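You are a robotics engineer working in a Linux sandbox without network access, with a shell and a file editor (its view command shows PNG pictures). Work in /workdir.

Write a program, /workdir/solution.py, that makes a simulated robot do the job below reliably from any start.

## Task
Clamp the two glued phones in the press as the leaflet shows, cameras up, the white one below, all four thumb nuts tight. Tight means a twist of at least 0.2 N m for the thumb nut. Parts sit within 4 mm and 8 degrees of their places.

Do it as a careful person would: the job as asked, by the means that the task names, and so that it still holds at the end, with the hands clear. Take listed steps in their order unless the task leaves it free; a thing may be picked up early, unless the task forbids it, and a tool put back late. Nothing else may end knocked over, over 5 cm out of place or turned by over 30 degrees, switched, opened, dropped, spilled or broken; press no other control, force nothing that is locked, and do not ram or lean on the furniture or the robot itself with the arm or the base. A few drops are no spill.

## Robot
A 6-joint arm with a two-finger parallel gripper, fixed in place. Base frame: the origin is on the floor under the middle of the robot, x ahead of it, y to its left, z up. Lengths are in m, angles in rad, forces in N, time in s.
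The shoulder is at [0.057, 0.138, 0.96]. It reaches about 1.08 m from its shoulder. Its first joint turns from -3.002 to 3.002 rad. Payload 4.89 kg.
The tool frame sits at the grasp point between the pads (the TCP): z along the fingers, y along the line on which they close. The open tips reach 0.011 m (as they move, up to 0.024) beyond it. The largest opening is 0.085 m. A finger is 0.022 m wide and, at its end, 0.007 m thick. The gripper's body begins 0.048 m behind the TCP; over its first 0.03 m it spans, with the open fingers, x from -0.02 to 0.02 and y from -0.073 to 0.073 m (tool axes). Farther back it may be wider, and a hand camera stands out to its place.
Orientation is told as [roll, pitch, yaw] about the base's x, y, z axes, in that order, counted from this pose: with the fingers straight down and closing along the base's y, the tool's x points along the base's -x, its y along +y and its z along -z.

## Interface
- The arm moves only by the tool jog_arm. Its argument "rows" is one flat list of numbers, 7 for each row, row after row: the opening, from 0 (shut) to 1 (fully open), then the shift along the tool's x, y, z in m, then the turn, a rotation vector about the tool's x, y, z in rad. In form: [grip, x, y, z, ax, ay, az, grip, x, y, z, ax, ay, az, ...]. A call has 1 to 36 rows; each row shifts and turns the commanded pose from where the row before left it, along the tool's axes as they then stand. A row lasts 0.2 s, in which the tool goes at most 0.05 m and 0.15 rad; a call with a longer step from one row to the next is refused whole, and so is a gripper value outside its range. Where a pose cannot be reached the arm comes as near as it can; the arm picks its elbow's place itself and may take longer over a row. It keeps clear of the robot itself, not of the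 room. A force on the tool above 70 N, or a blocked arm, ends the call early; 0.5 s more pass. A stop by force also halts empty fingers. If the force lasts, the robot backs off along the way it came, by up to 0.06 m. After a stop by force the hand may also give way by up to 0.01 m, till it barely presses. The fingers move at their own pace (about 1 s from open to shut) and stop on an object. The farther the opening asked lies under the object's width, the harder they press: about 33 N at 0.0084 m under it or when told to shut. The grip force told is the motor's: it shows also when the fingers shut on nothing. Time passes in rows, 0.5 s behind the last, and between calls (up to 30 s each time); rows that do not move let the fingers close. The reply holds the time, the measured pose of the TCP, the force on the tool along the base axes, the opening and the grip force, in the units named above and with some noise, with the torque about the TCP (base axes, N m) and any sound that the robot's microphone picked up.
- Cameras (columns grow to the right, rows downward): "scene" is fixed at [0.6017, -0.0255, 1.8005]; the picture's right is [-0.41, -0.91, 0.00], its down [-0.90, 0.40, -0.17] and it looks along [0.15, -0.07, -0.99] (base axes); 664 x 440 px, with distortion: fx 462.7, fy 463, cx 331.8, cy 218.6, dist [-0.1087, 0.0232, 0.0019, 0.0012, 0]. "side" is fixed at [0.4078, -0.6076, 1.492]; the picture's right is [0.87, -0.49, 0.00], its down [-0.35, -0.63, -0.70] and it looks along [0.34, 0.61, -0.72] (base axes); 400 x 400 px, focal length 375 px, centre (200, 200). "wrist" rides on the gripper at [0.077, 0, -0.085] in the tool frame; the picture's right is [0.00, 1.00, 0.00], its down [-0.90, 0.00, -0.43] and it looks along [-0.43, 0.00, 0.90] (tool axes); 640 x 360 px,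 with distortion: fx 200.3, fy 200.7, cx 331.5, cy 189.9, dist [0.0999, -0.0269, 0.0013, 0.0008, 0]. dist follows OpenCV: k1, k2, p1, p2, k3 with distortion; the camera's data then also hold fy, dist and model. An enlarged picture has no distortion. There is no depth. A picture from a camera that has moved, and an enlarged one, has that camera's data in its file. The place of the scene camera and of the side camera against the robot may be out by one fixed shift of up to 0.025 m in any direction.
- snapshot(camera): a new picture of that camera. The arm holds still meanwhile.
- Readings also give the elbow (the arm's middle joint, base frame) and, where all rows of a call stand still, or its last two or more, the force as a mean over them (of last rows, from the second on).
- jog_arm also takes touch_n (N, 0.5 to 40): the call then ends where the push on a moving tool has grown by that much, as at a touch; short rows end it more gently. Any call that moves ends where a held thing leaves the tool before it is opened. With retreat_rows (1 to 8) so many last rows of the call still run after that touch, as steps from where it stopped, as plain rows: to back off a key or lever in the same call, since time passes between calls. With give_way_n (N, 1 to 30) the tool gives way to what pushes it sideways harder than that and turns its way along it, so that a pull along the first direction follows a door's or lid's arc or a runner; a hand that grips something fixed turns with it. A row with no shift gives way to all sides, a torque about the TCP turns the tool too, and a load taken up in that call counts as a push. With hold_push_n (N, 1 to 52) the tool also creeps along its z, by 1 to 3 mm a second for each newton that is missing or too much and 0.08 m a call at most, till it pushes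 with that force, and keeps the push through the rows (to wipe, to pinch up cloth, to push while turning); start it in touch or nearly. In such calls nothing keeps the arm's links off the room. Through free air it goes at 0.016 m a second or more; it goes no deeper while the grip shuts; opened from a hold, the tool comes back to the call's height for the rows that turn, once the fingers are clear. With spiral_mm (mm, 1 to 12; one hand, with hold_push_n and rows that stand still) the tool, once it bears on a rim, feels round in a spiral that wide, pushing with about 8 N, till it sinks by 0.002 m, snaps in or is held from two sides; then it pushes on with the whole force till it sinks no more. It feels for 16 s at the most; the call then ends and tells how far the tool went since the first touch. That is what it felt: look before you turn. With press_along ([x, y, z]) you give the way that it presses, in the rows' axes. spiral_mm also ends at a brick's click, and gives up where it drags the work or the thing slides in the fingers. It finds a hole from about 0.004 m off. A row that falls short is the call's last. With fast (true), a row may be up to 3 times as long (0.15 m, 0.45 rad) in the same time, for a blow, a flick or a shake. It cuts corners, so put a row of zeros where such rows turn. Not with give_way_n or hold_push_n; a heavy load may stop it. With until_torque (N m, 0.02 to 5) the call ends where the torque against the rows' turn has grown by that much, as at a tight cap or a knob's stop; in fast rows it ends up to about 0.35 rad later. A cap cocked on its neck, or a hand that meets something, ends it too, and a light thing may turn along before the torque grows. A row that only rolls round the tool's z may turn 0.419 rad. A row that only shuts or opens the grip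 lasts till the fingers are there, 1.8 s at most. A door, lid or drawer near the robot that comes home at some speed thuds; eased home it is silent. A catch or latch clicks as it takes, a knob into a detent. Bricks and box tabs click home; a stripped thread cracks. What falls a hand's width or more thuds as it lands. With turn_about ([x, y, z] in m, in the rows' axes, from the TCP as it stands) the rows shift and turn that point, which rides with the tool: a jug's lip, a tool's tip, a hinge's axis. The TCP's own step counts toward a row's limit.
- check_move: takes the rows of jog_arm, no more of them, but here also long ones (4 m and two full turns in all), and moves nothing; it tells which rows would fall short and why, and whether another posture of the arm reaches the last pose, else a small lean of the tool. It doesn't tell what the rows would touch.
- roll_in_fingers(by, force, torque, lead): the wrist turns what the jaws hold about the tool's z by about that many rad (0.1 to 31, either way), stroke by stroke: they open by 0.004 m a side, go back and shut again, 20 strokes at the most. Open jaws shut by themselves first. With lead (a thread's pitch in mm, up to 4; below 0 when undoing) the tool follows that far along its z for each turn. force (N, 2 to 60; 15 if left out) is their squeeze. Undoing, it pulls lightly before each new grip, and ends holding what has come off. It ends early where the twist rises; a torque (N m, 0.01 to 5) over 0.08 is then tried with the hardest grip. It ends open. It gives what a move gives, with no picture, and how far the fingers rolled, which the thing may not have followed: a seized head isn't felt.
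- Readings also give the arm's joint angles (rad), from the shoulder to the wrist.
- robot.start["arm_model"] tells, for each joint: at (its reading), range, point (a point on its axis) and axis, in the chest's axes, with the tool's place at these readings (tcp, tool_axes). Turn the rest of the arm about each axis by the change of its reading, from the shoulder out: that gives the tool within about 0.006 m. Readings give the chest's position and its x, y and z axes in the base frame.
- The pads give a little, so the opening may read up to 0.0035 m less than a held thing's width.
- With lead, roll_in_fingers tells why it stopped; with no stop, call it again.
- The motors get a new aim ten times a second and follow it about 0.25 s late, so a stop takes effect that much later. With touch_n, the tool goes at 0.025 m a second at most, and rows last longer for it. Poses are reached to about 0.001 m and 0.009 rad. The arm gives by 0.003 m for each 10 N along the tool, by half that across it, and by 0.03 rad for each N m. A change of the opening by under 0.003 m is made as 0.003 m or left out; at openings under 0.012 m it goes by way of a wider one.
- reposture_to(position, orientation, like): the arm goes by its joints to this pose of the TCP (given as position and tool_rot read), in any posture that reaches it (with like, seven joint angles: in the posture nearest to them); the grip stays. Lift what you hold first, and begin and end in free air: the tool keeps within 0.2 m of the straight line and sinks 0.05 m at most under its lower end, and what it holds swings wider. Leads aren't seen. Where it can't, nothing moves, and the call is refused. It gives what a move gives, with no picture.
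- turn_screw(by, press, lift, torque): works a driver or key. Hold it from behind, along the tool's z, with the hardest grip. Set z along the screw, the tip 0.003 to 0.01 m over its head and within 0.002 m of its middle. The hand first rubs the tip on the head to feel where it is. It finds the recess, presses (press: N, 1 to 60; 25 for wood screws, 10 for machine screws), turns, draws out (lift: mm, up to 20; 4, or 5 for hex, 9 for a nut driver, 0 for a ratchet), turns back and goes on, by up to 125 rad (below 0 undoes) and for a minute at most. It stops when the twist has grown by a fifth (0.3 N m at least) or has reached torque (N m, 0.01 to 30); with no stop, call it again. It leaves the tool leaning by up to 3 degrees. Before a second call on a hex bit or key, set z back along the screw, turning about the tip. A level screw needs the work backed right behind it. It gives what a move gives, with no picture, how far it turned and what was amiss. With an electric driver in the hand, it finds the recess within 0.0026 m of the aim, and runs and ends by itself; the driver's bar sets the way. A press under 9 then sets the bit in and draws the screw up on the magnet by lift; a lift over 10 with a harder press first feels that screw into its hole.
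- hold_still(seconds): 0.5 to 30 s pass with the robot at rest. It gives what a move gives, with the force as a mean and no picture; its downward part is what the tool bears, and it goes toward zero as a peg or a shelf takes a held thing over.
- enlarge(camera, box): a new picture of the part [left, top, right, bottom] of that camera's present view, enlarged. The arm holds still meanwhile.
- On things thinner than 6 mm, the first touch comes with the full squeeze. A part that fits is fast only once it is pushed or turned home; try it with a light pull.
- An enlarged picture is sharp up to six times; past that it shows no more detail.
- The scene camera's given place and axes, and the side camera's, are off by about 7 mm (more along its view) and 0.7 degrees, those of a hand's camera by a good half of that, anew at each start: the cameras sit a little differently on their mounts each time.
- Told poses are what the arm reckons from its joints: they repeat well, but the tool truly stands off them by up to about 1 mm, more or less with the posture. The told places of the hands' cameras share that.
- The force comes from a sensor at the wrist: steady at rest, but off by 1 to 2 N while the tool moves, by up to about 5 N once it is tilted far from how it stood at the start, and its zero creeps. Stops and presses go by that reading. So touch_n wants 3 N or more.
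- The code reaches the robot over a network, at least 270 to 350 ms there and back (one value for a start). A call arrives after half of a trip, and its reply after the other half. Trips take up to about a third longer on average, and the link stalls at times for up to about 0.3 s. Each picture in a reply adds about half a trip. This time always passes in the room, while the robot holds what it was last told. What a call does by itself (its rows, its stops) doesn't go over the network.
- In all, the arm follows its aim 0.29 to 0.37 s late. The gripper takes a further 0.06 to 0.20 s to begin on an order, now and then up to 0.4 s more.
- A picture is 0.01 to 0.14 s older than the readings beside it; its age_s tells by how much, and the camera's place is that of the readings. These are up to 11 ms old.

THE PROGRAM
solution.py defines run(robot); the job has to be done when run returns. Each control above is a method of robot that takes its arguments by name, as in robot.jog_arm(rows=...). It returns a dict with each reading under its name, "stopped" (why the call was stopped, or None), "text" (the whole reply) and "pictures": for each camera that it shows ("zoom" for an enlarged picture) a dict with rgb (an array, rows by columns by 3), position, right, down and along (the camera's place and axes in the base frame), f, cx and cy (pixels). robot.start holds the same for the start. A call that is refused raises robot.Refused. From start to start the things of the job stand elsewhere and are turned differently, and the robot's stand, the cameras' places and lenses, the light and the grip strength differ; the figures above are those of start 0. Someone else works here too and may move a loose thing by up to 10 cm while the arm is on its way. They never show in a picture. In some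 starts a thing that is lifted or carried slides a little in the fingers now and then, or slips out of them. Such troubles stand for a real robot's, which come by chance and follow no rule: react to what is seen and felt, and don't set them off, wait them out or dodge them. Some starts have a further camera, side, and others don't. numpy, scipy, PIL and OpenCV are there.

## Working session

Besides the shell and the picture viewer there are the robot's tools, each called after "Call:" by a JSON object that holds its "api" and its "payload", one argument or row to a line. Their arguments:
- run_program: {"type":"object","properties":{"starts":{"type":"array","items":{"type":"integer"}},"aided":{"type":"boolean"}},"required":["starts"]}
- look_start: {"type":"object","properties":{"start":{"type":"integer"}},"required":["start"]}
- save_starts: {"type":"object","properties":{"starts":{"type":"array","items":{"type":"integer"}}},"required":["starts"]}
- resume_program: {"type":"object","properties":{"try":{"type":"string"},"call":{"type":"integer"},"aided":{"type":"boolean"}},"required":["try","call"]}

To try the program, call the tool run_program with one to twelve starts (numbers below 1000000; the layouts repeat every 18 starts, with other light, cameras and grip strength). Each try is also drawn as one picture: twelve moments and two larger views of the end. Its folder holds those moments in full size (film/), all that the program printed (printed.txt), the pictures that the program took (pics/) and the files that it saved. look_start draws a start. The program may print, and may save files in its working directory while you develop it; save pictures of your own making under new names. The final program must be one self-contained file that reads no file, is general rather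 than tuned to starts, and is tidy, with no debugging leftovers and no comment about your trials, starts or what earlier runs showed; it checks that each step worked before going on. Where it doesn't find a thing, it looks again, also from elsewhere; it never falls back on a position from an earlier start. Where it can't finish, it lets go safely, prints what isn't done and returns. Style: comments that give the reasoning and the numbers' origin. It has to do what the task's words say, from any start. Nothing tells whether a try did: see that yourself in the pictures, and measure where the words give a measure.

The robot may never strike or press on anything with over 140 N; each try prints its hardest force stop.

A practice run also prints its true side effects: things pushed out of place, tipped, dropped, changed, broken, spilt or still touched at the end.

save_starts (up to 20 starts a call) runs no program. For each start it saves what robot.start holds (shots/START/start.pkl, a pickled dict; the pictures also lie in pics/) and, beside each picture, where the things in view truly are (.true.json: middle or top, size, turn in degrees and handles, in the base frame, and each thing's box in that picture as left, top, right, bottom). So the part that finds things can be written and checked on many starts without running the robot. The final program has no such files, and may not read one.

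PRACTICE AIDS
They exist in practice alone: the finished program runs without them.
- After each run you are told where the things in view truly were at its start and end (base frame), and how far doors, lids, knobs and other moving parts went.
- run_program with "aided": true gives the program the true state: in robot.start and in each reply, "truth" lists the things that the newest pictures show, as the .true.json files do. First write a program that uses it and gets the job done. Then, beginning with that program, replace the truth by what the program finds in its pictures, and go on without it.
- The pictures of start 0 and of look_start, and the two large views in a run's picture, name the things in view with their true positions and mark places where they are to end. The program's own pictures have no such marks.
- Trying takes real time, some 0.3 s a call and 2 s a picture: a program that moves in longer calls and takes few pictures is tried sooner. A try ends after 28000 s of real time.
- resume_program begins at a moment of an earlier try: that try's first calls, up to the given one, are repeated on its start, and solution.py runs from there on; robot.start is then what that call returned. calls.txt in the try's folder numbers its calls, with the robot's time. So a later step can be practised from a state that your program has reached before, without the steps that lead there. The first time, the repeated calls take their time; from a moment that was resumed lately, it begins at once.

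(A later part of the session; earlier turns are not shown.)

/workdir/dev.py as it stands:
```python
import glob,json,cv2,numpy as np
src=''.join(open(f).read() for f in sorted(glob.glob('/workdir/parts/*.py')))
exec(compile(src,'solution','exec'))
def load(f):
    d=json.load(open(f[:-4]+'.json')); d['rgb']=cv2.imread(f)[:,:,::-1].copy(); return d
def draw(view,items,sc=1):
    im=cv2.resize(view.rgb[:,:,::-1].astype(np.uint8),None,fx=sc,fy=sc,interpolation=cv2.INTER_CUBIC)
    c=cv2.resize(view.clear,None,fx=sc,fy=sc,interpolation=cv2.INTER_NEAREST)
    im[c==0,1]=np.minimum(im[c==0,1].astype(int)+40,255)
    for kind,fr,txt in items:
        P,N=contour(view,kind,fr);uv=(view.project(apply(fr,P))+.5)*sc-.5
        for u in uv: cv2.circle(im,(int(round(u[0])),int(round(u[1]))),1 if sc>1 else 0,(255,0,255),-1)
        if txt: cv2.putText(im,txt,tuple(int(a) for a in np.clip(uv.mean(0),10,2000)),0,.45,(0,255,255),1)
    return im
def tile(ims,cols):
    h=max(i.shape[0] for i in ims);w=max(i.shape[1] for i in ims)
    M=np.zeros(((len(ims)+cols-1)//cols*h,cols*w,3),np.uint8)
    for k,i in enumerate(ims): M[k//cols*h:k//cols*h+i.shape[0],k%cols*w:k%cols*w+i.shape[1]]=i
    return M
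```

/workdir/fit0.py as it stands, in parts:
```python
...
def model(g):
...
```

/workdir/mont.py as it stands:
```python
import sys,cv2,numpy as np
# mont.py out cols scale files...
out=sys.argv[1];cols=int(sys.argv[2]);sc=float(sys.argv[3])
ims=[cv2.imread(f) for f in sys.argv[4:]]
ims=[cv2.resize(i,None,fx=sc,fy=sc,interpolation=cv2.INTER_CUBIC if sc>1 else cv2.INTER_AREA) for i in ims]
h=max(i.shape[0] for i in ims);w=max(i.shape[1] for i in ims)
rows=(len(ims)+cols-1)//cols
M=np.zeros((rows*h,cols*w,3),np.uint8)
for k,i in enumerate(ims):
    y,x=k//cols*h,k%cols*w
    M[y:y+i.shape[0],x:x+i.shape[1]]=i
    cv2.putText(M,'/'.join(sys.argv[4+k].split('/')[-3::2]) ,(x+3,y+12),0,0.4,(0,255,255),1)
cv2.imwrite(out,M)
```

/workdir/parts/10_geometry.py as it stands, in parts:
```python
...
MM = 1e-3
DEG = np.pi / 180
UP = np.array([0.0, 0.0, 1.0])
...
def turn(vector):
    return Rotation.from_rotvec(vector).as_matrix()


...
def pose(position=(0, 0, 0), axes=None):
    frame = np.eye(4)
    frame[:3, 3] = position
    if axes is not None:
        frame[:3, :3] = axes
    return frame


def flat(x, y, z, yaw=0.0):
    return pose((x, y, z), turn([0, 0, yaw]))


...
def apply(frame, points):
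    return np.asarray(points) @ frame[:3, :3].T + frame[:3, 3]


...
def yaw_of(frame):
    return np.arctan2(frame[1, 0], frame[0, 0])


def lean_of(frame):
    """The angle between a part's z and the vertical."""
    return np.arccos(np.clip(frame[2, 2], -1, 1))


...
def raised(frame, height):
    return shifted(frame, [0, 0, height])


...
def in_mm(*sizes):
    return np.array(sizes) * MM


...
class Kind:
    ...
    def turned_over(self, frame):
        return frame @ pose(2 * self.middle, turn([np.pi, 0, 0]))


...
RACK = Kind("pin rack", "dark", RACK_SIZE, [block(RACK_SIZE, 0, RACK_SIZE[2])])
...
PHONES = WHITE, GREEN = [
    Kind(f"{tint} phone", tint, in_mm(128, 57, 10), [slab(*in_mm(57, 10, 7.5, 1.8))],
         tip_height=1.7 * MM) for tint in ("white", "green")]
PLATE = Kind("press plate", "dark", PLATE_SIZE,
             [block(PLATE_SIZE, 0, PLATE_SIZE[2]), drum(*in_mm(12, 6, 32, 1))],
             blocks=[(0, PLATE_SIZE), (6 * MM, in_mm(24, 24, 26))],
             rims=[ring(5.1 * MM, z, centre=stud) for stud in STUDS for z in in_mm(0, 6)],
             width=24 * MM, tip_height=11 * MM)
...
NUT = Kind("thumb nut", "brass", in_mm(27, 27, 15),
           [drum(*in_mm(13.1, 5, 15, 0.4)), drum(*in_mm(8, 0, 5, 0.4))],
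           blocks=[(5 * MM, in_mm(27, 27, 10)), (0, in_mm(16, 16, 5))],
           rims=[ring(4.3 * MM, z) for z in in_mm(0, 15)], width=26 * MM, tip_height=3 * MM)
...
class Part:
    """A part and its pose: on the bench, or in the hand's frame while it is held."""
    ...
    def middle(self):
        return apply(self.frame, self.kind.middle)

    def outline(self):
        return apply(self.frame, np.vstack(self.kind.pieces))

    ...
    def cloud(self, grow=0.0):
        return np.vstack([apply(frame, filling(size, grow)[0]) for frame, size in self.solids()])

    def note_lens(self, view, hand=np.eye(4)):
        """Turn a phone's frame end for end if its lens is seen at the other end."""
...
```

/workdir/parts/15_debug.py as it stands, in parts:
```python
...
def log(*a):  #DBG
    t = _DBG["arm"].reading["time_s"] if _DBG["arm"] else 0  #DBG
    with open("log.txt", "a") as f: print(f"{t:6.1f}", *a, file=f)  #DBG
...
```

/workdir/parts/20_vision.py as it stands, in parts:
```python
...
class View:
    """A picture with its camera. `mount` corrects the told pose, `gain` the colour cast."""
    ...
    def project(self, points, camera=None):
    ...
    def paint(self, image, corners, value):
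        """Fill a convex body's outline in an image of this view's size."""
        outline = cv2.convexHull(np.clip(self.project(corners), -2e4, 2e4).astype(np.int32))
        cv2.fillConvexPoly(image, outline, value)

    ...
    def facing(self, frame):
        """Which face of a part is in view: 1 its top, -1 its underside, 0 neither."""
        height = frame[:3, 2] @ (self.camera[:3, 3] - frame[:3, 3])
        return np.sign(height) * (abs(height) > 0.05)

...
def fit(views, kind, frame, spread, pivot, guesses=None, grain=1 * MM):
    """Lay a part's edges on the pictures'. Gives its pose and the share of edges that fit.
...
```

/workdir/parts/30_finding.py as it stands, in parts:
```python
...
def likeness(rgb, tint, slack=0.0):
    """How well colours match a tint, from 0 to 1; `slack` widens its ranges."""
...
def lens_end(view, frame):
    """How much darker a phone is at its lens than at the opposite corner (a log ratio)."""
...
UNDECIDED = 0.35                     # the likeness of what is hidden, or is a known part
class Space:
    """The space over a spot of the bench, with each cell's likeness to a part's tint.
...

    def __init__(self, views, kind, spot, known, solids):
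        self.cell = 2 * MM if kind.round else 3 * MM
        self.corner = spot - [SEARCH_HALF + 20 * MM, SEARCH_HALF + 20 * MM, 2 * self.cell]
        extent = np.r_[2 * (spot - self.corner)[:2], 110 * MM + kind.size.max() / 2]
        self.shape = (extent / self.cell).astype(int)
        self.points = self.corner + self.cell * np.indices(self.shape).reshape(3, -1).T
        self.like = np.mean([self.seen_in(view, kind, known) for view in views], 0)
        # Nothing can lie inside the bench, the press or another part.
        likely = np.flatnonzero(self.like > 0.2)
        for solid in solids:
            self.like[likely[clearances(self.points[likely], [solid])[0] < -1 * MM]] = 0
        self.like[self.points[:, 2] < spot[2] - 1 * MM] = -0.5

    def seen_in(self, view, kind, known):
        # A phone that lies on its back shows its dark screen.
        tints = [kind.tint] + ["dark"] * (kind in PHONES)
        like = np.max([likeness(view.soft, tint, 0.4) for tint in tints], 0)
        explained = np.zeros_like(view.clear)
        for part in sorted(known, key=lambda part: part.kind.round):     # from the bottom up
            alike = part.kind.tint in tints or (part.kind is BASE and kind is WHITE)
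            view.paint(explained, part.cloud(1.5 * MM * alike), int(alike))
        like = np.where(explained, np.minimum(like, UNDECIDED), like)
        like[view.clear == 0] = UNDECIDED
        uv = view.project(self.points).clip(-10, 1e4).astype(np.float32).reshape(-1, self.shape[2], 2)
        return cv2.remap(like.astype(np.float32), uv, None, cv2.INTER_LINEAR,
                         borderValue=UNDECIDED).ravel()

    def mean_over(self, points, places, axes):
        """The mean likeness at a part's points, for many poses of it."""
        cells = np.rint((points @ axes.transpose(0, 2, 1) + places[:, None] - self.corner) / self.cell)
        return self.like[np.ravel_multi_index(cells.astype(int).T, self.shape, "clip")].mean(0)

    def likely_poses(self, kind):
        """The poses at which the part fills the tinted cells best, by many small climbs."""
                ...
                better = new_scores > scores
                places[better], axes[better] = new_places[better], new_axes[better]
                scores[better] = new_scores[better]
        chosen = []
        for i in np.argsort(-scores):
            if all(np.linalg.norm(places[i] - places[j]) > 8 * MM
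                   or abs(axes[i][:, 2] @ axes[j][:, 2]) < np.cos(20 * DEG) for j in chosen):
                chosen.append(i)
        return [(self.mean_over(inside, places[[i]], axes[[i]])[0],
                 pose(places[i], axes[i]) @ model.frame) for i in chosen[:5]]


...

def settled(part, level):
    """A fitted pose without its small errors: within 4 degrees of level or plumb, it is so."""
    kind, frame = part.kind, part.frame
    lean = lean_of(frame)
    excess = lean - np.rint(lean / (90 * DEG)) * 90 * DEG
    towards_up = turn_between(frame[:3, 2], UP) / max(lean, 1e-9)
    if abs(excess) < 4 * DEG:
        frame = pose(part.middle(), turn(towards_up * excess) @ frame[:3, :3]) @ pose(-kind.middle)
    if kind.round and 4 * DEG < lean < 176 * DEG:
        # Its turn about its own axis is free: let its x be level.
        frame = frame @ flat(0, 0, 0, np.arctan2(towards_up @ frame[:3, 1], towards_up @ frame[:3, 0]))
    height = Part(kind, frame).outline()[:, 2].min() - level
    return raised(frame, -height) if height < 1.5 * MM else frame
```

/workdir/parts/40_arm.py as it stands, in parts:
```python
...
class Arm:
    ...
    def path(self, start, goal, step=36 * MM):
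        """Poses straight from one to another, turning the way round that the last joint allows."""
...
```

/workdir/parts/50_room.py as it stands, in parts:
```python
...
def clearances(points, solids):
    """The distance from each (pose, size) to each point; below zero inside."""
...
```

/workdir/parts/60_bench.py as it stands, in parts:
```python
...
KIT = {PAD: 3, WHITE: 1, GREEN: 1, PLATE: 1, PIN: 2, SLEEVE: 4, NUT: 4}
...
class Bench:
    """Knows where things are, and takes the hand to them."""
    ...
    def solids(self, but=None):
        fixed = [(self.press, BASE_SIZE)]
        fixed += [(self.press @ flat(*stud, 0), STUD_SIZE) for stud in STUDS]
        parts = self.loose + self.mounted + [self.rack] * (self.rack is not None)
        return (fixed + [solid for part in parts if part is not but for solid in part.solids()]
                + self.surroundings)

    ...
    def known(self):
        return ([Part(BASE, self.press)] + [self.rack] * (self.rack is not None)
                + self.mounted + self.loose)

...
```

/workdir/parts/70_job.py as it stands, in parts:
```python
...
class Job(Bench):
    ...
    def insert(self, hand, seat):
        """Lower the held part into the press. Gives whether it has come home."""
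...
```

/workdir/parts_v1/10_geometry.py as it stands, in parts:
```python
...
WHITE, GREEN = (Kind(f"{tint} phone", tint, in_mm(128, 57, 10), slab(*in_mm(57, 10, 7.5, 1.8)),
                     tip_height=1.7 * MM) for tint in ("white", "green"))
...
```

View /workdir/v/a.jpg

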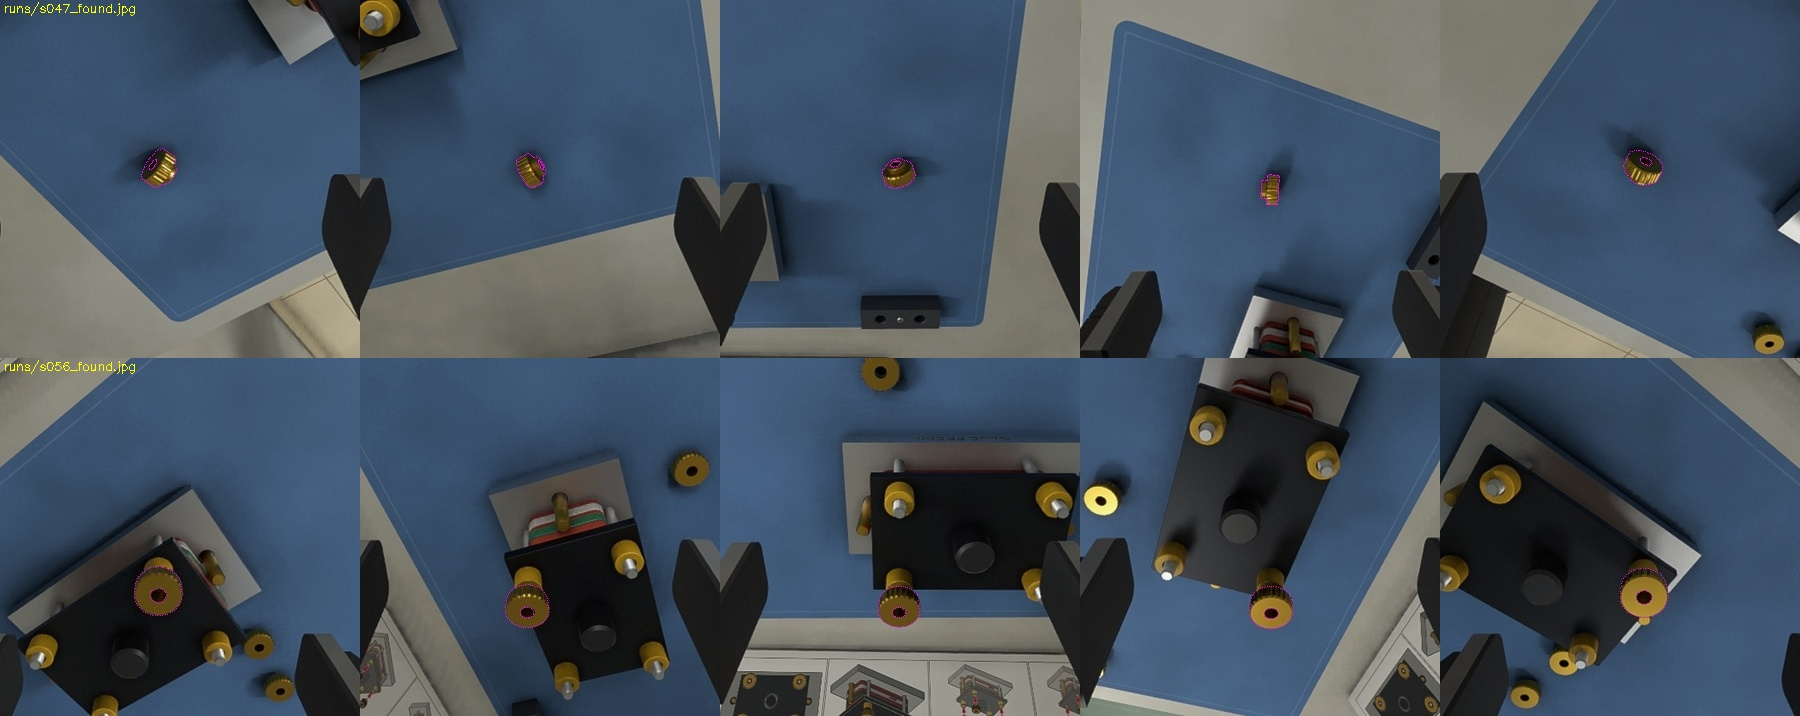

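```bash
cd /workdir && python3 - <<'EOF'
import re
p='parts/30_finding.py'
s=open(p).read()
a=s.index('    def seen_in(self, view, kind, known):')
b=s.index('    def mean_over(')
s=s[:a]+'''    def seen_in(self, view, kind, known, mat):
        # A phone that lies on its back shows its dark screen; the white one is grey in shade.
        tints = [kind.tint] + ["dark"] * (kind in PHONES) + ["grey"] * (kind is WHITE)
        like = 0.0
        for tint in tints:
            # Off the mat, the room itself is grey and dark.
            explained = np.full_like(view.clear, tint != kind.tint)
            view.paint(explained, mat, 0)
            for part in sorted(known, key=lambda part: part.kind.round):     # from the bottom up
                alike = part.kind.tint == tint or {part.kind.tint, tint} == {"white", "grey"}
                view.paint(explained, part.cloud(1.5 * MM * alike), int(alike))
            like = np.maximum(like, np.minimum(likeness(view.soft, tint, 0.4),
                                               np.where(explained, UNDECIDED, 1)))
        like[view.clear == 0] = UNDECIDED
        uv = view.project(self.points).clip(-10, 1e4).astype(np.float32).reshape(-1, self.shape[2], 2)
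        return cv2.remap(like.astype(np.float32), uv, None, cv2.INTER_LINEAR,
                         borderValue=UNDECIDED).ravel()

'''+s[b:]
s=s.replace('''    def __init__(self, views, kind, spot, known, solids):
        self.cell''','''    def __init__(self, views, kind, spot, known, solids, mat):
        self.cell''').replace("self.seen_in(view, kind, known) for","self.seen_in(view, kind, known, mat) for")
a=s.index('        return [(self.mean_over(inside, places[[i]], axes[[i]])[0],')
s=s[:a]+'''        return [pose(places[i], axes[i]) @ model.frame for i in chosen[:5]]

    def likeness_of(self, part):
        return self.mean_over(part.cloud(-1 * MM), np.zeros((1, 3)), np.eye(3)[None])[0]


def stances(kind, rough, level):
    """The level and plumb poses near a rough one: at its height, and down on the bench."""
    x, y, z = apply(rough, kind.middle)
    attitudes = [(yaw_of(rough), 0)] + [(yaw_of(rough), np.pi)] * (kind in (NUT, PLATE))
    if kind is NUT:
        attitudes += [(yaw, np.pi / 2) for yaw in np.arange(8) * 45 * DEG]
    elif kind.round:
        attitudes += [(np.arctan2(rough[0, 2], -rough[1, 2]), np.pi / 2)]
    for yaw, roll in attitudes:
        frame = flat(x, y, z, yaw) @ pose(axes=turn([roll, 0, 0])) @ pose(-kind.middle)
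        height = Part(kind, frame).outline()[:, 2].min() - level
        if height > 6 * MM:
            yield frame, False
        if height < 20 * MM:
            yield raised(frame, -height), True


def plausibility(part, level, solids, askew):
    """Could a part lie so? Not inside anything, hardly afloat, and askew only if propped up."""
    gaps = clearances(part.cloud(), solids).min(0)
    height = part.outline()[:, 2].min() - level
    # A tenth of its points may be those of a hole round a stud.
    if height < -2.5 * MM or (gaps < -1.5 * MM).mean() > 0.1:
        return 0.0
    propped = gaps.min() < 5 * MM
    return (0.9 if propped else 0.7) if askew else 1.0 if propped or height < 2.5 * MM else 0.7


def make_out(views, kind, spot, known, solids, mat):
    """The part of a kind that the views show best beside the known ones, and its score."""
    space, found = Space(views, kind, spot, known, solids, mat), []

    def weigh(frame, spread, askew):
        for grain in in_mm(2.5, 1):
            pivot = frame @ pose(kind.middle) if askew else pose(apply(frame, kind.middle))
            frame, share = fit(views, kind, frame, spread, pivot, grain=grain)
        part = Part(kind, frame, strayed=True)
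        # The plate hangs from its knob, so it will hardly have landed on it.
        score = (share * min(1.0, space.likeness_of(part) / 0.6) * plausibility(part, spot[2], solids, askew)
                 * (0.9 if kind is PLATE and frame[2, 2] < 0 else 1.0))
        log("   hypothesis %.2f like %.2f share %.2f plaus %.1f lean %.0f" % (score, space.likeness_of(part), share, plausibility(part, spot[2], solids, askew), lean_of(frame) / DEG), askew, np.round(part.middle() / MM))  #DBG
        found.append((score, part))

    for rough in space.likely_poses(kind):
        for frame in [rough] + [kind.turned_over(rough)] * (kind in (NUT, PLATE)):
            weigh(frame, [0.01] * 3 + [0.3, 0.3, 0.3 * (not kind.round)], True)
        # Shadows draw a free fit askew by up to 8 degrees, so level poses get their own try.
        for frame, on_bench in stances(kind, found[-1][1].frame, spot[2]):
            weigh(frame, [0.01, 0.01, 0.01 * (not on_bench), 0, 0, 0.3], False)
    score, part = max(found, key=lambda pair: pair[0])
    if kind.reversible and part.frame[2, 2] < 0:
        part.frame = kind.turned_over(part.frame)
    if kind in PHONES:
        # Its top is the face that shows a lens; if the upper face has none, it is the screen.
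        upward = part.frame if part.frame[2, 2] > 0 else kind.turned_over(part.frame)
        ends = [lens_end(view, upward) for view in views if view.facing(upward) > 0]
        part.frame = upward if abs(sum(ends)) > 0.25 * len(ends) else kind.turned_over(upward)
        for view in views:
            part.note_lens(view)
        log("   lens", np.round(ends, 2))  #DBG
    return score, part


'''+s[s.index('def settled('):]
open(p,'w').write(s)
EOF
cat > t21.py <<'EOF'
# offline check of make_out on dumped searches
import sys,pickle,time,os
from dev import *
import dev
V='-v' in sys.argv
dev.log=(lambda *a:print(*a)) if V else (lambda *a:None)
KN={k.name:k for k in [*KIT,RACK]}
def case(f):
    d=pickle.load(open(f,'rb')); kind=KN[d['kind']]
    views=[]
    for v in d['views']:
        w=View.__new__(View); w.__dict__.update(v); w.rgb=w.rgb.astype(np.float32); w.soft=cv2.GaussianBlur(w.rgb,(0,0),.8); views.append(w)
    b=Bench.__new__(Bench); b.press=d['press']; b.mat=d['mat']; b.level=b.press[2,3]; b.surroundings=d['surroundings']
    b.rack=Part(RACK,d['rack']) if d['rack'] is not None else None
    b.loose=[Part(KN[n],fr,s) for n,fr,s in d['loose']]; b.mounted=[Part(KN[n],fr,s) for n,fr,s in d['mounted']]
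    return d,kind,views,b
def one(f):
    d,kind,views,b=case(f)
    mat=apply(b.press,list(product(*b.mat.T,[0])))
    t0=time.time(); score,part=make_out(views,kind,d['spot'],b.known(),b.solids(),mat)
    part.frame=settled(part,b.level)
    things=[t for t in d['truth'] or [] if kind.name.split()[-1] in str(t.get('name'))]
    c=apply(part.frame,UP*max(z+s[2] for z,s in kind.blocks)/2)
    t=min(things,key=lambda t:np.linalg.norm(t['centre']-c)) if things else dict(centre=c*0,tilt=0)
    off=(c-t['centre'])/MM; lean=lean_of(part.frame)/DEG; tt=t.get('tilt') or 0
    if kind.reversible: tt=min(tt,180-tt)
    ok=np.abs(off).max()<3.1 and abs(lean-tt)<4.5
    tag='ok  ' if ok and score>.45 else 'LOW ' if ok else 'BAD ' if score>.4 else 'none'
    return f"{tag} {f[5:]:24s} {kind.name:14s} {score:.2f} off {np.round(off)} lean {lean:.0f}/{tt} {time.time()-t0:.1f}s"
if __name__=='__main__':
    fs=[a for a in sys.argv[1:] if a.endswith('.pkl')]
    if V: [print(one(f)) for f in fs]
    else:
        from multiprocessing import Pool
        cv2.setNumThreads(1)
        with Pool(2) as p:
            for r in p.imap(one,fs): print(r,flush=True)
EOF
export OMP_NUM_THREADS=1 OPENBLAS_NUM_THREADS=1; time python3 t21.py runs/015*/*.pkl > t21.out 2>&1; cut -c1-4 t21.out | sort | uniq -c; grep -v "^ok" t21.out | head -50
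```

```text
     13 BAD 
     23 none
    103 ok  
BAD  015_start0/s052.pkl      buffer sleeve  0.56 off [ 1.  0. -0.] lean 90/0 2.1s
BAD  015_start0/s053.pkl      buffer sleeve  0.64 off [ 0.  0. -0.] lean 90/0 2.0s
none 015_start0/s055.pkl      buffer sleeve  0.00 off [-86. 318. -68.] lean 90/0 1.2s
none 015_start0/s056.pkl      buffer sleeve  0.06 off [-272.  318.  -68.] lean 90/0 1.5s
none 015_start0/s057.pkl      buffer sleeve  0.28 off [-0. -1.  1.] lean 90/0 2.0s
BAD  015_start0/s058.pkl      buffer sleeve  0.61 off [ 0. -0. -0.] lean 90/0 1.6s
none 015_start0/s059.pkl      buffer sleeve  0.09 off [  1. -33.  37.] lean 90/0 2.0s
none 015_start1/s068.pkl      thumb nut      0.13 off [1. 0. 9.] lean 180/0 6.1s
none 015_start1/s069.pkl      thumb nut      0.23 off [-1. -3. 15.] lean 180/0 9.5s
BAD  015_start15/s026.pkl     white phone    0.62 off [-1. -1.  3.] lean 0/0 2.0s
BAD  015_start15/s027.pkl     white phone    0.63 off [-2. -1.  3.] lean 0/0 1.9s
BAD  015_start15/s028.pkl     white phone    0.67 off [-2. -1.  3.] lean 0/0 1.9s
BAD  015_start15/s029.pkl     white phone    0.53 off [-2. -1.  6.] lean 9/0 1.9s
BAD  015_start15/s033.pkl     white phone    0.61 off [-1. -0.  4.] lean 0/0 2.2s
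BAD  015_start15/s034.pkl     white phone    0.57 off [-2.  2.  0.] lean 6/0 1.9s
BAD  015_start6/s048.pkl      buffer sleeve  0.59 off [ 0. -1. -1.] lean 90/0 2.2s
BAD  015_start6/s049.pkl      buffer sleeve  0.66 off [ 0. -1. -1.] lean 90/0 2.3s
BAD  015_start6/s050.pkl      buffer sleeve  0.57 off [-1. -1.  1.] lean 90/0 2.2s
none 015_start6/s051.pkl      buffer sleeve  0.12 off [-99.  58.  -6.] lean 51/0 2.2s
none 015_start6/s052.pkl      buffer sleeve  0.00 off [-12.   3.   0.] lean 90/0 1.3s
none 015_start6/s053.pkl      buffer sleeve  0.24 off [ -7. -10.  11.] lean 0/0 2.0s
none 015_start6/s054.pkl      buffer sleeve  0.22 off [233. -38. -68.] lean 90/0 2.2s
none 015_start6/s055.pkl      buffer sleeve  0.04 off [-266. -334.  -68.] lean 90/0 1.8s
BAD  015_start7/s008.pkl      stop pin       0.57 off [1. 1. 9.] lean 0/0 2.1s
none 015_start7/s018.pkl      white phone    0.17 off [-179.  -94.    1.] lean 180/0 2.3s
none 015_start7/s019.pkl      white phone    0.00 off [367. -61.  34.] lean 90/0 1.9s
none 015_start7/s020.pkl      white phone    0.14 off [-270.  242.  -48.] lean 180/72 2.3s
none 015_start7/s021.pkl      white phone    0.16 off [-410.  189.  -48.] lean 180/72 2.1s
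none 015_start7/s022.pkl      white phone    0.11 off [ -97. -122.   13.] lean 0/0 2.3s
none 015_start7/s023.pkl      white phone    0.28 off [-180.  -72.    1.] lean 180/0 2.2s
none 015_start7/s024.pkl      white phone    0.24 off [-170.  132.   24.] lean 104/0 1.9s
none 015_start7/s025.pkl      white phone    0.20 off [169. 110. -24.] lean 114/72 2.3s
none 015_start7/s026.pkl      white phone    0.20 off [-234.  164.  -48.] lean 0/72 2.0s
none 015_start7/s027.pkl      white phone    0.18 off [-254.  133.  -15.] lean 115/72 1.8s
none 015_start7/s028.pkl      white phone    0.18 off [ -34. -128.    1.] lean 180/0 2.0s
none 015_start7/s029.pkl      white phone    0.13 off [-113. -120.   20.] lean 0/0 2.0s
real	3m39.285s
user	7m0.654s
sys	0m8.947s
```

```bash
cd /workdir && export OMP_NUM_THREADS=1; python3 t21.py -v runs/015_start0/s052.pkl | head -14;  python3 t21.py -v runs/015_start15/s028.pkl runs/015_start7/s008.pkl| head -30; grep -E "start7/s017|start1/s06[6-9]|start9/s032|start11/s03[4-9]" t21.out; python3 mont.py v/a.jpg 1 1.0 runs/015_start15/s028_found.jpg runs/015_start0/s052_found.jpg runs/015_start1/s068_found.jpg
```

```text
   hypothesis 0.00 like 0.72 share 0.86 plaus 0.0 lean 180 True [807. -78. 806.]
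   hypothesis 0.00 like 0.73 share 0.86 plaus 0.0 lean 0 False [807. -78. 806.]
   hypothesis 0.55 like 0.69 share 0.55 plaus 1.0 lean 90 False [808. -78. 806.]
   hypothesis 0.49 like 0.70 share 0.55 plaus 0.9 lean 85 True [808. -78. 806.]
   hypothesis 0.00 like 0.72 share 0.86 plaus 0.0 lean 0 False [807. -78. 806.]
   hypothesis 0.54 like 0.71 share 0.54 plaus 1.0 lean 90 False [808. -78. 806.]
   hypothesis 0.52 like 0.67 share 0.58 plaus 0.9 lean 98 True [808. -78. 806.]
   hypothesis 0.00 like 0.70 share 0.86 plaus 0.0 lean 0 False [807. -78. 806.]
   hypothesis 0.55 like 0.69 share 0.55 plaus 1.0 lean 90 False [808. -78. 806.]
   hypothesis 0.00 like 0.72 share 0.86 plaus 0.0 lean 0 True [807. -78. 806.]
   hypothesis 0.00 like 0.73 share 0.86 plaus 0.0 lean 0 False [807. -78. 806.]
   hypothesis 0.56 like 0.69 share 0.56 plaus 1.0 lean 90 False [808. -78. 806.]
   hypothesis 0.00 like 0.71 share 0.87 plaus 0.0 lean 0 True [807. -78. 806.]
   hypothesis 0.00 like 0.72 share 0.86 plaus 0.0 lean 0 False [807. -78. 806.]
   hypothesis 0.00 like 0.60 share 0.37 plaus 0.0 lean 97 True [741.  21. 772.]
   hypothesis 0.48 like 0.80 share 0.48 plaus 1.0 lean 0 False [741.  20. 770.]
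   hypothesis 0.53 like 0.84 share 0.59 plaus 0.9 lean 169 True [742.  20. 767.]
   hypothesis 0.67 like 0.86 share 0.67 plaus 1.0 lean 0 False [742.  20. 764.]
   hypothesis 0.00 like 0.70 share 0.40 plaus 0.0 lean 70 True [750.  20. 771.]
   hypothesis 0.46 like 0.81 share 0.46 plaus 1.0 lean 0 False [748.  20. 769.]
   hypothesis 0.00 like 0.70 share 0.20 plaus 0.0 lean 105 True [743.  18. 774.]
   hypothesis 0.44 like 0.83 share 0.44 plaus 1.0 lean 0 False [742.  20. 768.]
   hypothesis 0.00 like 0.60 share 0.26 plaus 0.0 lean 86 True [738.  29. 772.]
   hypothesis 0.42 like 0.83 share 0.42 plaus 1.0 lean 0 False [741.  26. 766.]
   lens [1.33 1.47 1.48 1.57 0.57]
BAD  015_start15/s028.pkl     white phone    0.67 off [-2. -1.  3.] lean 0/0 2.0s
   hypothesis 0.55 like 0.67 share 0.61 plaus 0.9 lean 180 True [791.  91. 772.]
   hypothesis 0.57 like 0.66 share 0.57 plaus 1.0 lean 0 False [791.  91. 772.]
   hypothesis 0.00 like 0.56 share 0.42 plaus 0.0 lean 0 False [791.  91. 758.]
   hypothesis 0.08 like 0.27 share 0.25 plaus 0.7 lean 90 False [790.  91. 775.]
   hypothesis 0.00 like 0.66 share 0.70 plaus 0.0 lean 1 True [791.  91. 763.]
   hypothesis 0.00 like 0.56 share 0.42 plaus 0.0 lean 0 False [791.  91. 758.]
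   hypothesis 0.07 like 0.23 share 0.25 plaus 0.7 lean 90 False [791.  91. 759.]
BAD  015_start7/s008.pkl      stop pin       0.57 off [1. 1. 9.] lean 0/0 1.9s
ok   015_start1/s066.pkl      thumb nut      0.71 off [-1. -2.  1.] lean 0/0 5.7s
ok   015_start1/s067.pkl      thumb nut      0.88 off [-1. -2.  1.] lean 0/0 5.9s
none 015_start1/s068.pkl      thumb nut      0.13 off [1. 0. 9.] lean 180/0 6.1s
none 015_start1/s069.pkl      thumb nut      0.23 off [-1. -3. 15.] lean 180/0 9.5s
ok   015_start11/s034.pkl     press plate    0.73 off [ 0. -1. -1.] lean 28/29 2.4s
ok   015_start11/s035.pkl     press plate    0.75 off [ 1.  0. -0.] lean 180/180 3.6s
ok   015_start11/s036.pkl     press plate    0.72 off [ 1. -0. -0.] lean 180/180 3.6s
ok   015_start11/s037.pkl     press plate    0.81 off [ 0. -0. -0.] lean 180/180 3.8s
ok   015_start11/s038.pkl     press plate    0.74 off [ 0. -0. -0.] lean 180/180 3.5s
ok   015_start11/s039.pkl     press plate    0.81 off [ 0. -0. -0.] lean 180/180 3.6s
ok   015_start7/s017.pkl      white phone    0.80 off [1. 1. 1.] lean 71/72 1.5s
ok   015_start9/s032.pkl      press plate    0.82 off [1. 0. 1.] lean 0/1 2.7s
```

View /workdir/v/a.jpg

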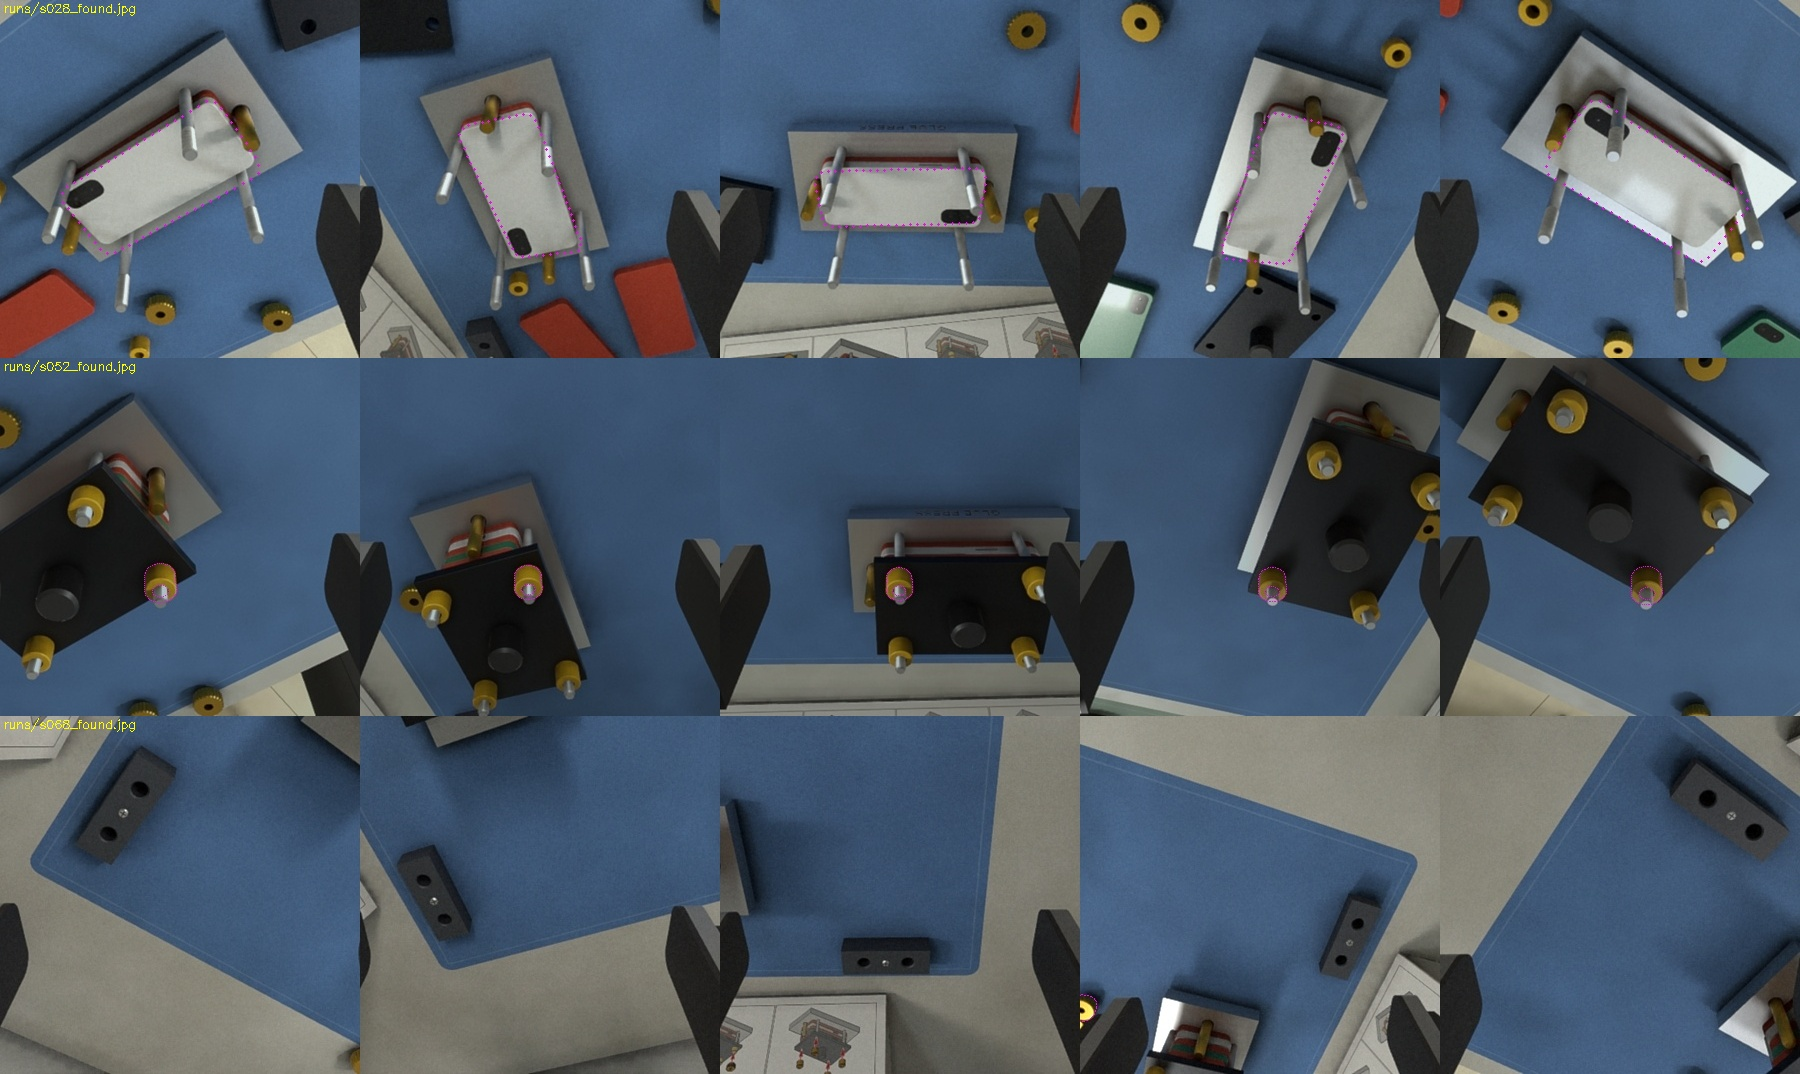

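```bash
cd /workdir && grep -h " stroke [0-9]" runs/014_start12/log.txt runs/014_start4/log.txt | cut -c8-75 | awk 'NR<=30' ; grep -h "tighten" runs/014_start12/log.txt | cut -c1-150
```

```text
stroke 0 short 5.5 [-0.2  0.2] [0.7, 0.5, 0.6] 0.0252 
stroke 1 short 5.0 [ 0.1 -0.1] [0.5, 0.1, 2.4] 0.0266 
stroke 2 short 2.8 [ 0.4 -0.1] [0.4, -0.7, 0.0] 0.0263 
stroke 3 short 1.4 [-0.   0.2] [0.6, 0.3, 0.0] 0.0248 
stroke 4 short -0.1 [-0.2  0.3] [0.7, 0.2, 0.3] 0.0266 
stroke 5 short -0.8 [-0.3  0.1] [0.9, 0.2, -0.3] 0.0252 stopped in r
stroke 0 short 5.4 [ 0.7 -0.1] [0.4, 0.9, 2.1] 0.0266 
stroke 1 short 3.6 [0.1 0.1] [1.0, 0.5, 0.1] 0.0263 
stroke 2 short 2.5 [0.5 0.2] [0.4, 0.6, 2.8] 0.0248 
stroke 3 short 0.3 [0.1 0. ] [0.4, 0.1, -0.2] 0.0266 
stroke 4 short -0.8 [-0.1  0.2] [0.3, 0.4, -0.1] 0.0252 stopped in r
stroke 0 short 6.1 [ 0.6 -0. ] [1.4, 3.7, 0.2] 0.0266 
stroke 1 short 4.7 [0.4 0.1] [0.8, 3.6, 1.9] 0.0259 
stroke 2 short 2.5 [0.6 0.2] [1.6, 3.2, -0.1] 0.0248 
stroke 3 short 1.6 [0.5 0.3] [0.9, 1.6, 0.1] 0.0266 
stroke 4 short -0.4 [0.4 0.3] [1.4, 3.0, -0.3] 0.0259 
stroke 5 short -0.8 [ 0.  -0.1] [0.4, 1.2, -0.3] 0.0248 stopped in r
stroke 0 short 5.5 [0.5 0. ] [0.9, 2.8, -0.2] 0.0266 
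stroke 1 short 4.1 [0.6 0.1] [0.8, 3.6, 0.1] 0.0259 
stroke 2 short 2.4 [0.4 0.1] [0.2, 1.0, 0.2] 0.0248 
stroke 3 short 1.3 [0.4 0.2] [0.6, 3.7, 2.3] 0.0266 
stroke 4 short -0.4 [0.3 0.2] [0.3, 1.5, -0.3] 0.0252 stopped in row
stroke 0 short 5.7 [0.  0.2] [-0.2, -0.1, 0.5] 0.0268 
stroke 1 short 4.9 [-0.1  0.1] [0.0, 0.1, 3.4] 0.0264 
stroke 2 short 2.5 [-0.3  0.5] [0.2, 0.1, 0.7] 0.0248 
stroke 3 short 1.3 [0.1 0. ] [-0.2, -0.3, 0.6] 0.0268 
stroke 4 short 0.2 [0.  0.2] [0.4, -0.2, 3.2] 0.026 
stroke 5 short -0.3 [0.2 0.3] [-0.1, -0.2, 0.5] 0.0248 stopped in ro
stroke 0 short 5.3 [0.1 0.3] [0.2, -0.2, 0.9] 0.0268 
stroke 1 short 4.1 [ 0.3 -0.2] [2.6, -1.3, 0.6] 0.0264 
 862.2 tighten 1.536 3 the twist at the wrist rose to the torque asked for [0.7742, -0.1284, 0.8384] 0.0382
 874.9 tighten 0.0 2 the twist at the wrist rose to the torque asked for [0.7742, -0.1284, 0.8385] 0.0382
 907.2 tighten 1.326 3 the twist at the wrist rose to the torque asked for [0.7079, -0.0309, 0.8389] 0.0382
 920.2 tighten 0.017 2 the twist at the wrist rose to the torque asked for [0.708, -0.0308, 0.8389] 0.0382
 950.9 tighten 0.873 3 the twist at the wrist rose to the torque asked for [0.7741, -0.032, 0.8381] 0.0392
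 964.3 tighten 0.0 2 the twist at the wrist rose to the torque asked for [0.7741, -0.0319, 0.8381] 0.0392
1002.0 tighten 1.065 3 the twist at the wrist rose to the torque asked for [0.7072, -0.1275, 0.8394] 0.04
1015.0 tighten 0.0 2 the twist at the wrist rose to the torque asked for [0.7072, -0.1275, 0.8393] 0.0382
```

```bash
cd /workdir && python3 - <<'EOF'
import pickle,glob,numpy as np,collections
R=collections.defaultdict(list)
for f in sorted(glob.glob('runs/015*/*.pkl')):
    d=pickle.load(open(f,'rb')); inv=np.linalg.inv(d['press'])
    r=[]
    for t in d['truth'] or []:
        if t['name']=='stop pin':
            p=(inv@np.r_[t['centre'],1])[:3]*1000
            if abs(abs(p[0])-70)<8 and abs(p[1])<8: r.append((int(round(p[0])),int(round(p[1])),t['tilt']))
    r=sorted(r)
    k=f.split('/')[1]
    if r and (not R[k] or R[k][-1][1]!=r): R[k].append((f[-8:-4],r))
for k,v in R.items(): print(k,' '.join(f"{a}:{b}".replace(' ','') for a,b in v[:7]))
EOF
python3 - <<'EOF'
import pickle,glob,numpy as np
import sys; sys.path.insert(0,'/workdir')
d=pickle.load(open('/workdir/runs/015_start14/s059.pkl','rb'))
for t in d['truth']: print(t['name'],t.get('tilt'),t['centre'],end=' | ')
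EOF
```

```text
015_start0 s010:[(-69,-1,0)] s023:[(-69,-1,0),(71,-1,180)]
015_start1 s014:[(-71,1,0),(69,1,0)] s023:[(-71,1,0),(70,1,2)] s030:[(-71,1,1),(70,1,2)] s051:[(-71,1,0),(70,1,2)]
015_start10 s010:[(-70,0,0)] s027:[(-70,0,0),(70,0,1)]
015_start11 s017:[(-72,-1,5),(70,0,0)] s018:[(-72,-1,4),(70,0,0)]
015_start13 s022:[(-70,-1,0),(70,-1,0)]
015_start14 s014:[(-70,-1,0),(72,1,6)] s015:[(-70,-1,0),(72,0,5)] s046:[(-70,-1,0),(72,-2,5)] s056:[(-70,-1,0),(72,-1,4)] s058:[(-70,-1,0),(72,-2,4)] s059:[(-70,-1,0),(71,0,4)]
015_start15 s010:[(-70,0,0)] s016:[(-70,0,0),(72,0,0)] s025:[(-69,0,0),(72,0,0)] s026:[(-69,1,0),(72,1,0)] s027:[(-69,3,0),(72,3,0)] s033:[(-69,3,0),(73,3,6)]
015_start2 s011:[(-69,0,0)] s029:[(-69,-1,3),(71,-1,0)] s030:[(-70,0,0),(71,-1,0)]
015_start6 s014:[(-70,-1,0),(70,-1,0)]
015_start7 s008:[(-69,-1,0)] s017:[(-69,-1,0),(71,-3,6)]
015_start8 s010:[(-70,-1,0)] s024:[(-70,-1,0),(70,-1,180)]
015_start9 s010:[(-70,0,0)] s032:[(-70,0,0),(70,-1,0)]
silicone pad 0 [0.841, -0.129, 0.752] | glued phone 0 [0.84, -0.131, 0.761] | silicone pad 1 [0.84, -0.13, 0.77] | glued phone 1 [0.84, -0.133, 0.779] | silicone pad 1 [0.84, -0.132, 0.788] | press plate 1 [0.84, -0.131, 0.808] | stop pin 4 [0.841, -0.201, 0.763] | stop pin 0 [0.84, -0.06, 0.763] | buffer sleeve 1 [0.874, -0.082, 0.807] | buffer sleeve 1 [0.874, -0.178, 0.807] | buffer sleeve 1 [0.807, -0.082, 0.807] | buffer sleeve 1 [0.808, -0.178, 0.806] | thumb nut 0 [0.755, -0.384, 0.737] | thumb nut 0 [0.739, -0.191, 0.737] | thumb nut 0 [0.875, -0.177, 0.825] | thumb nut 0 [0.685, -0.182, 0.737] | 
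```

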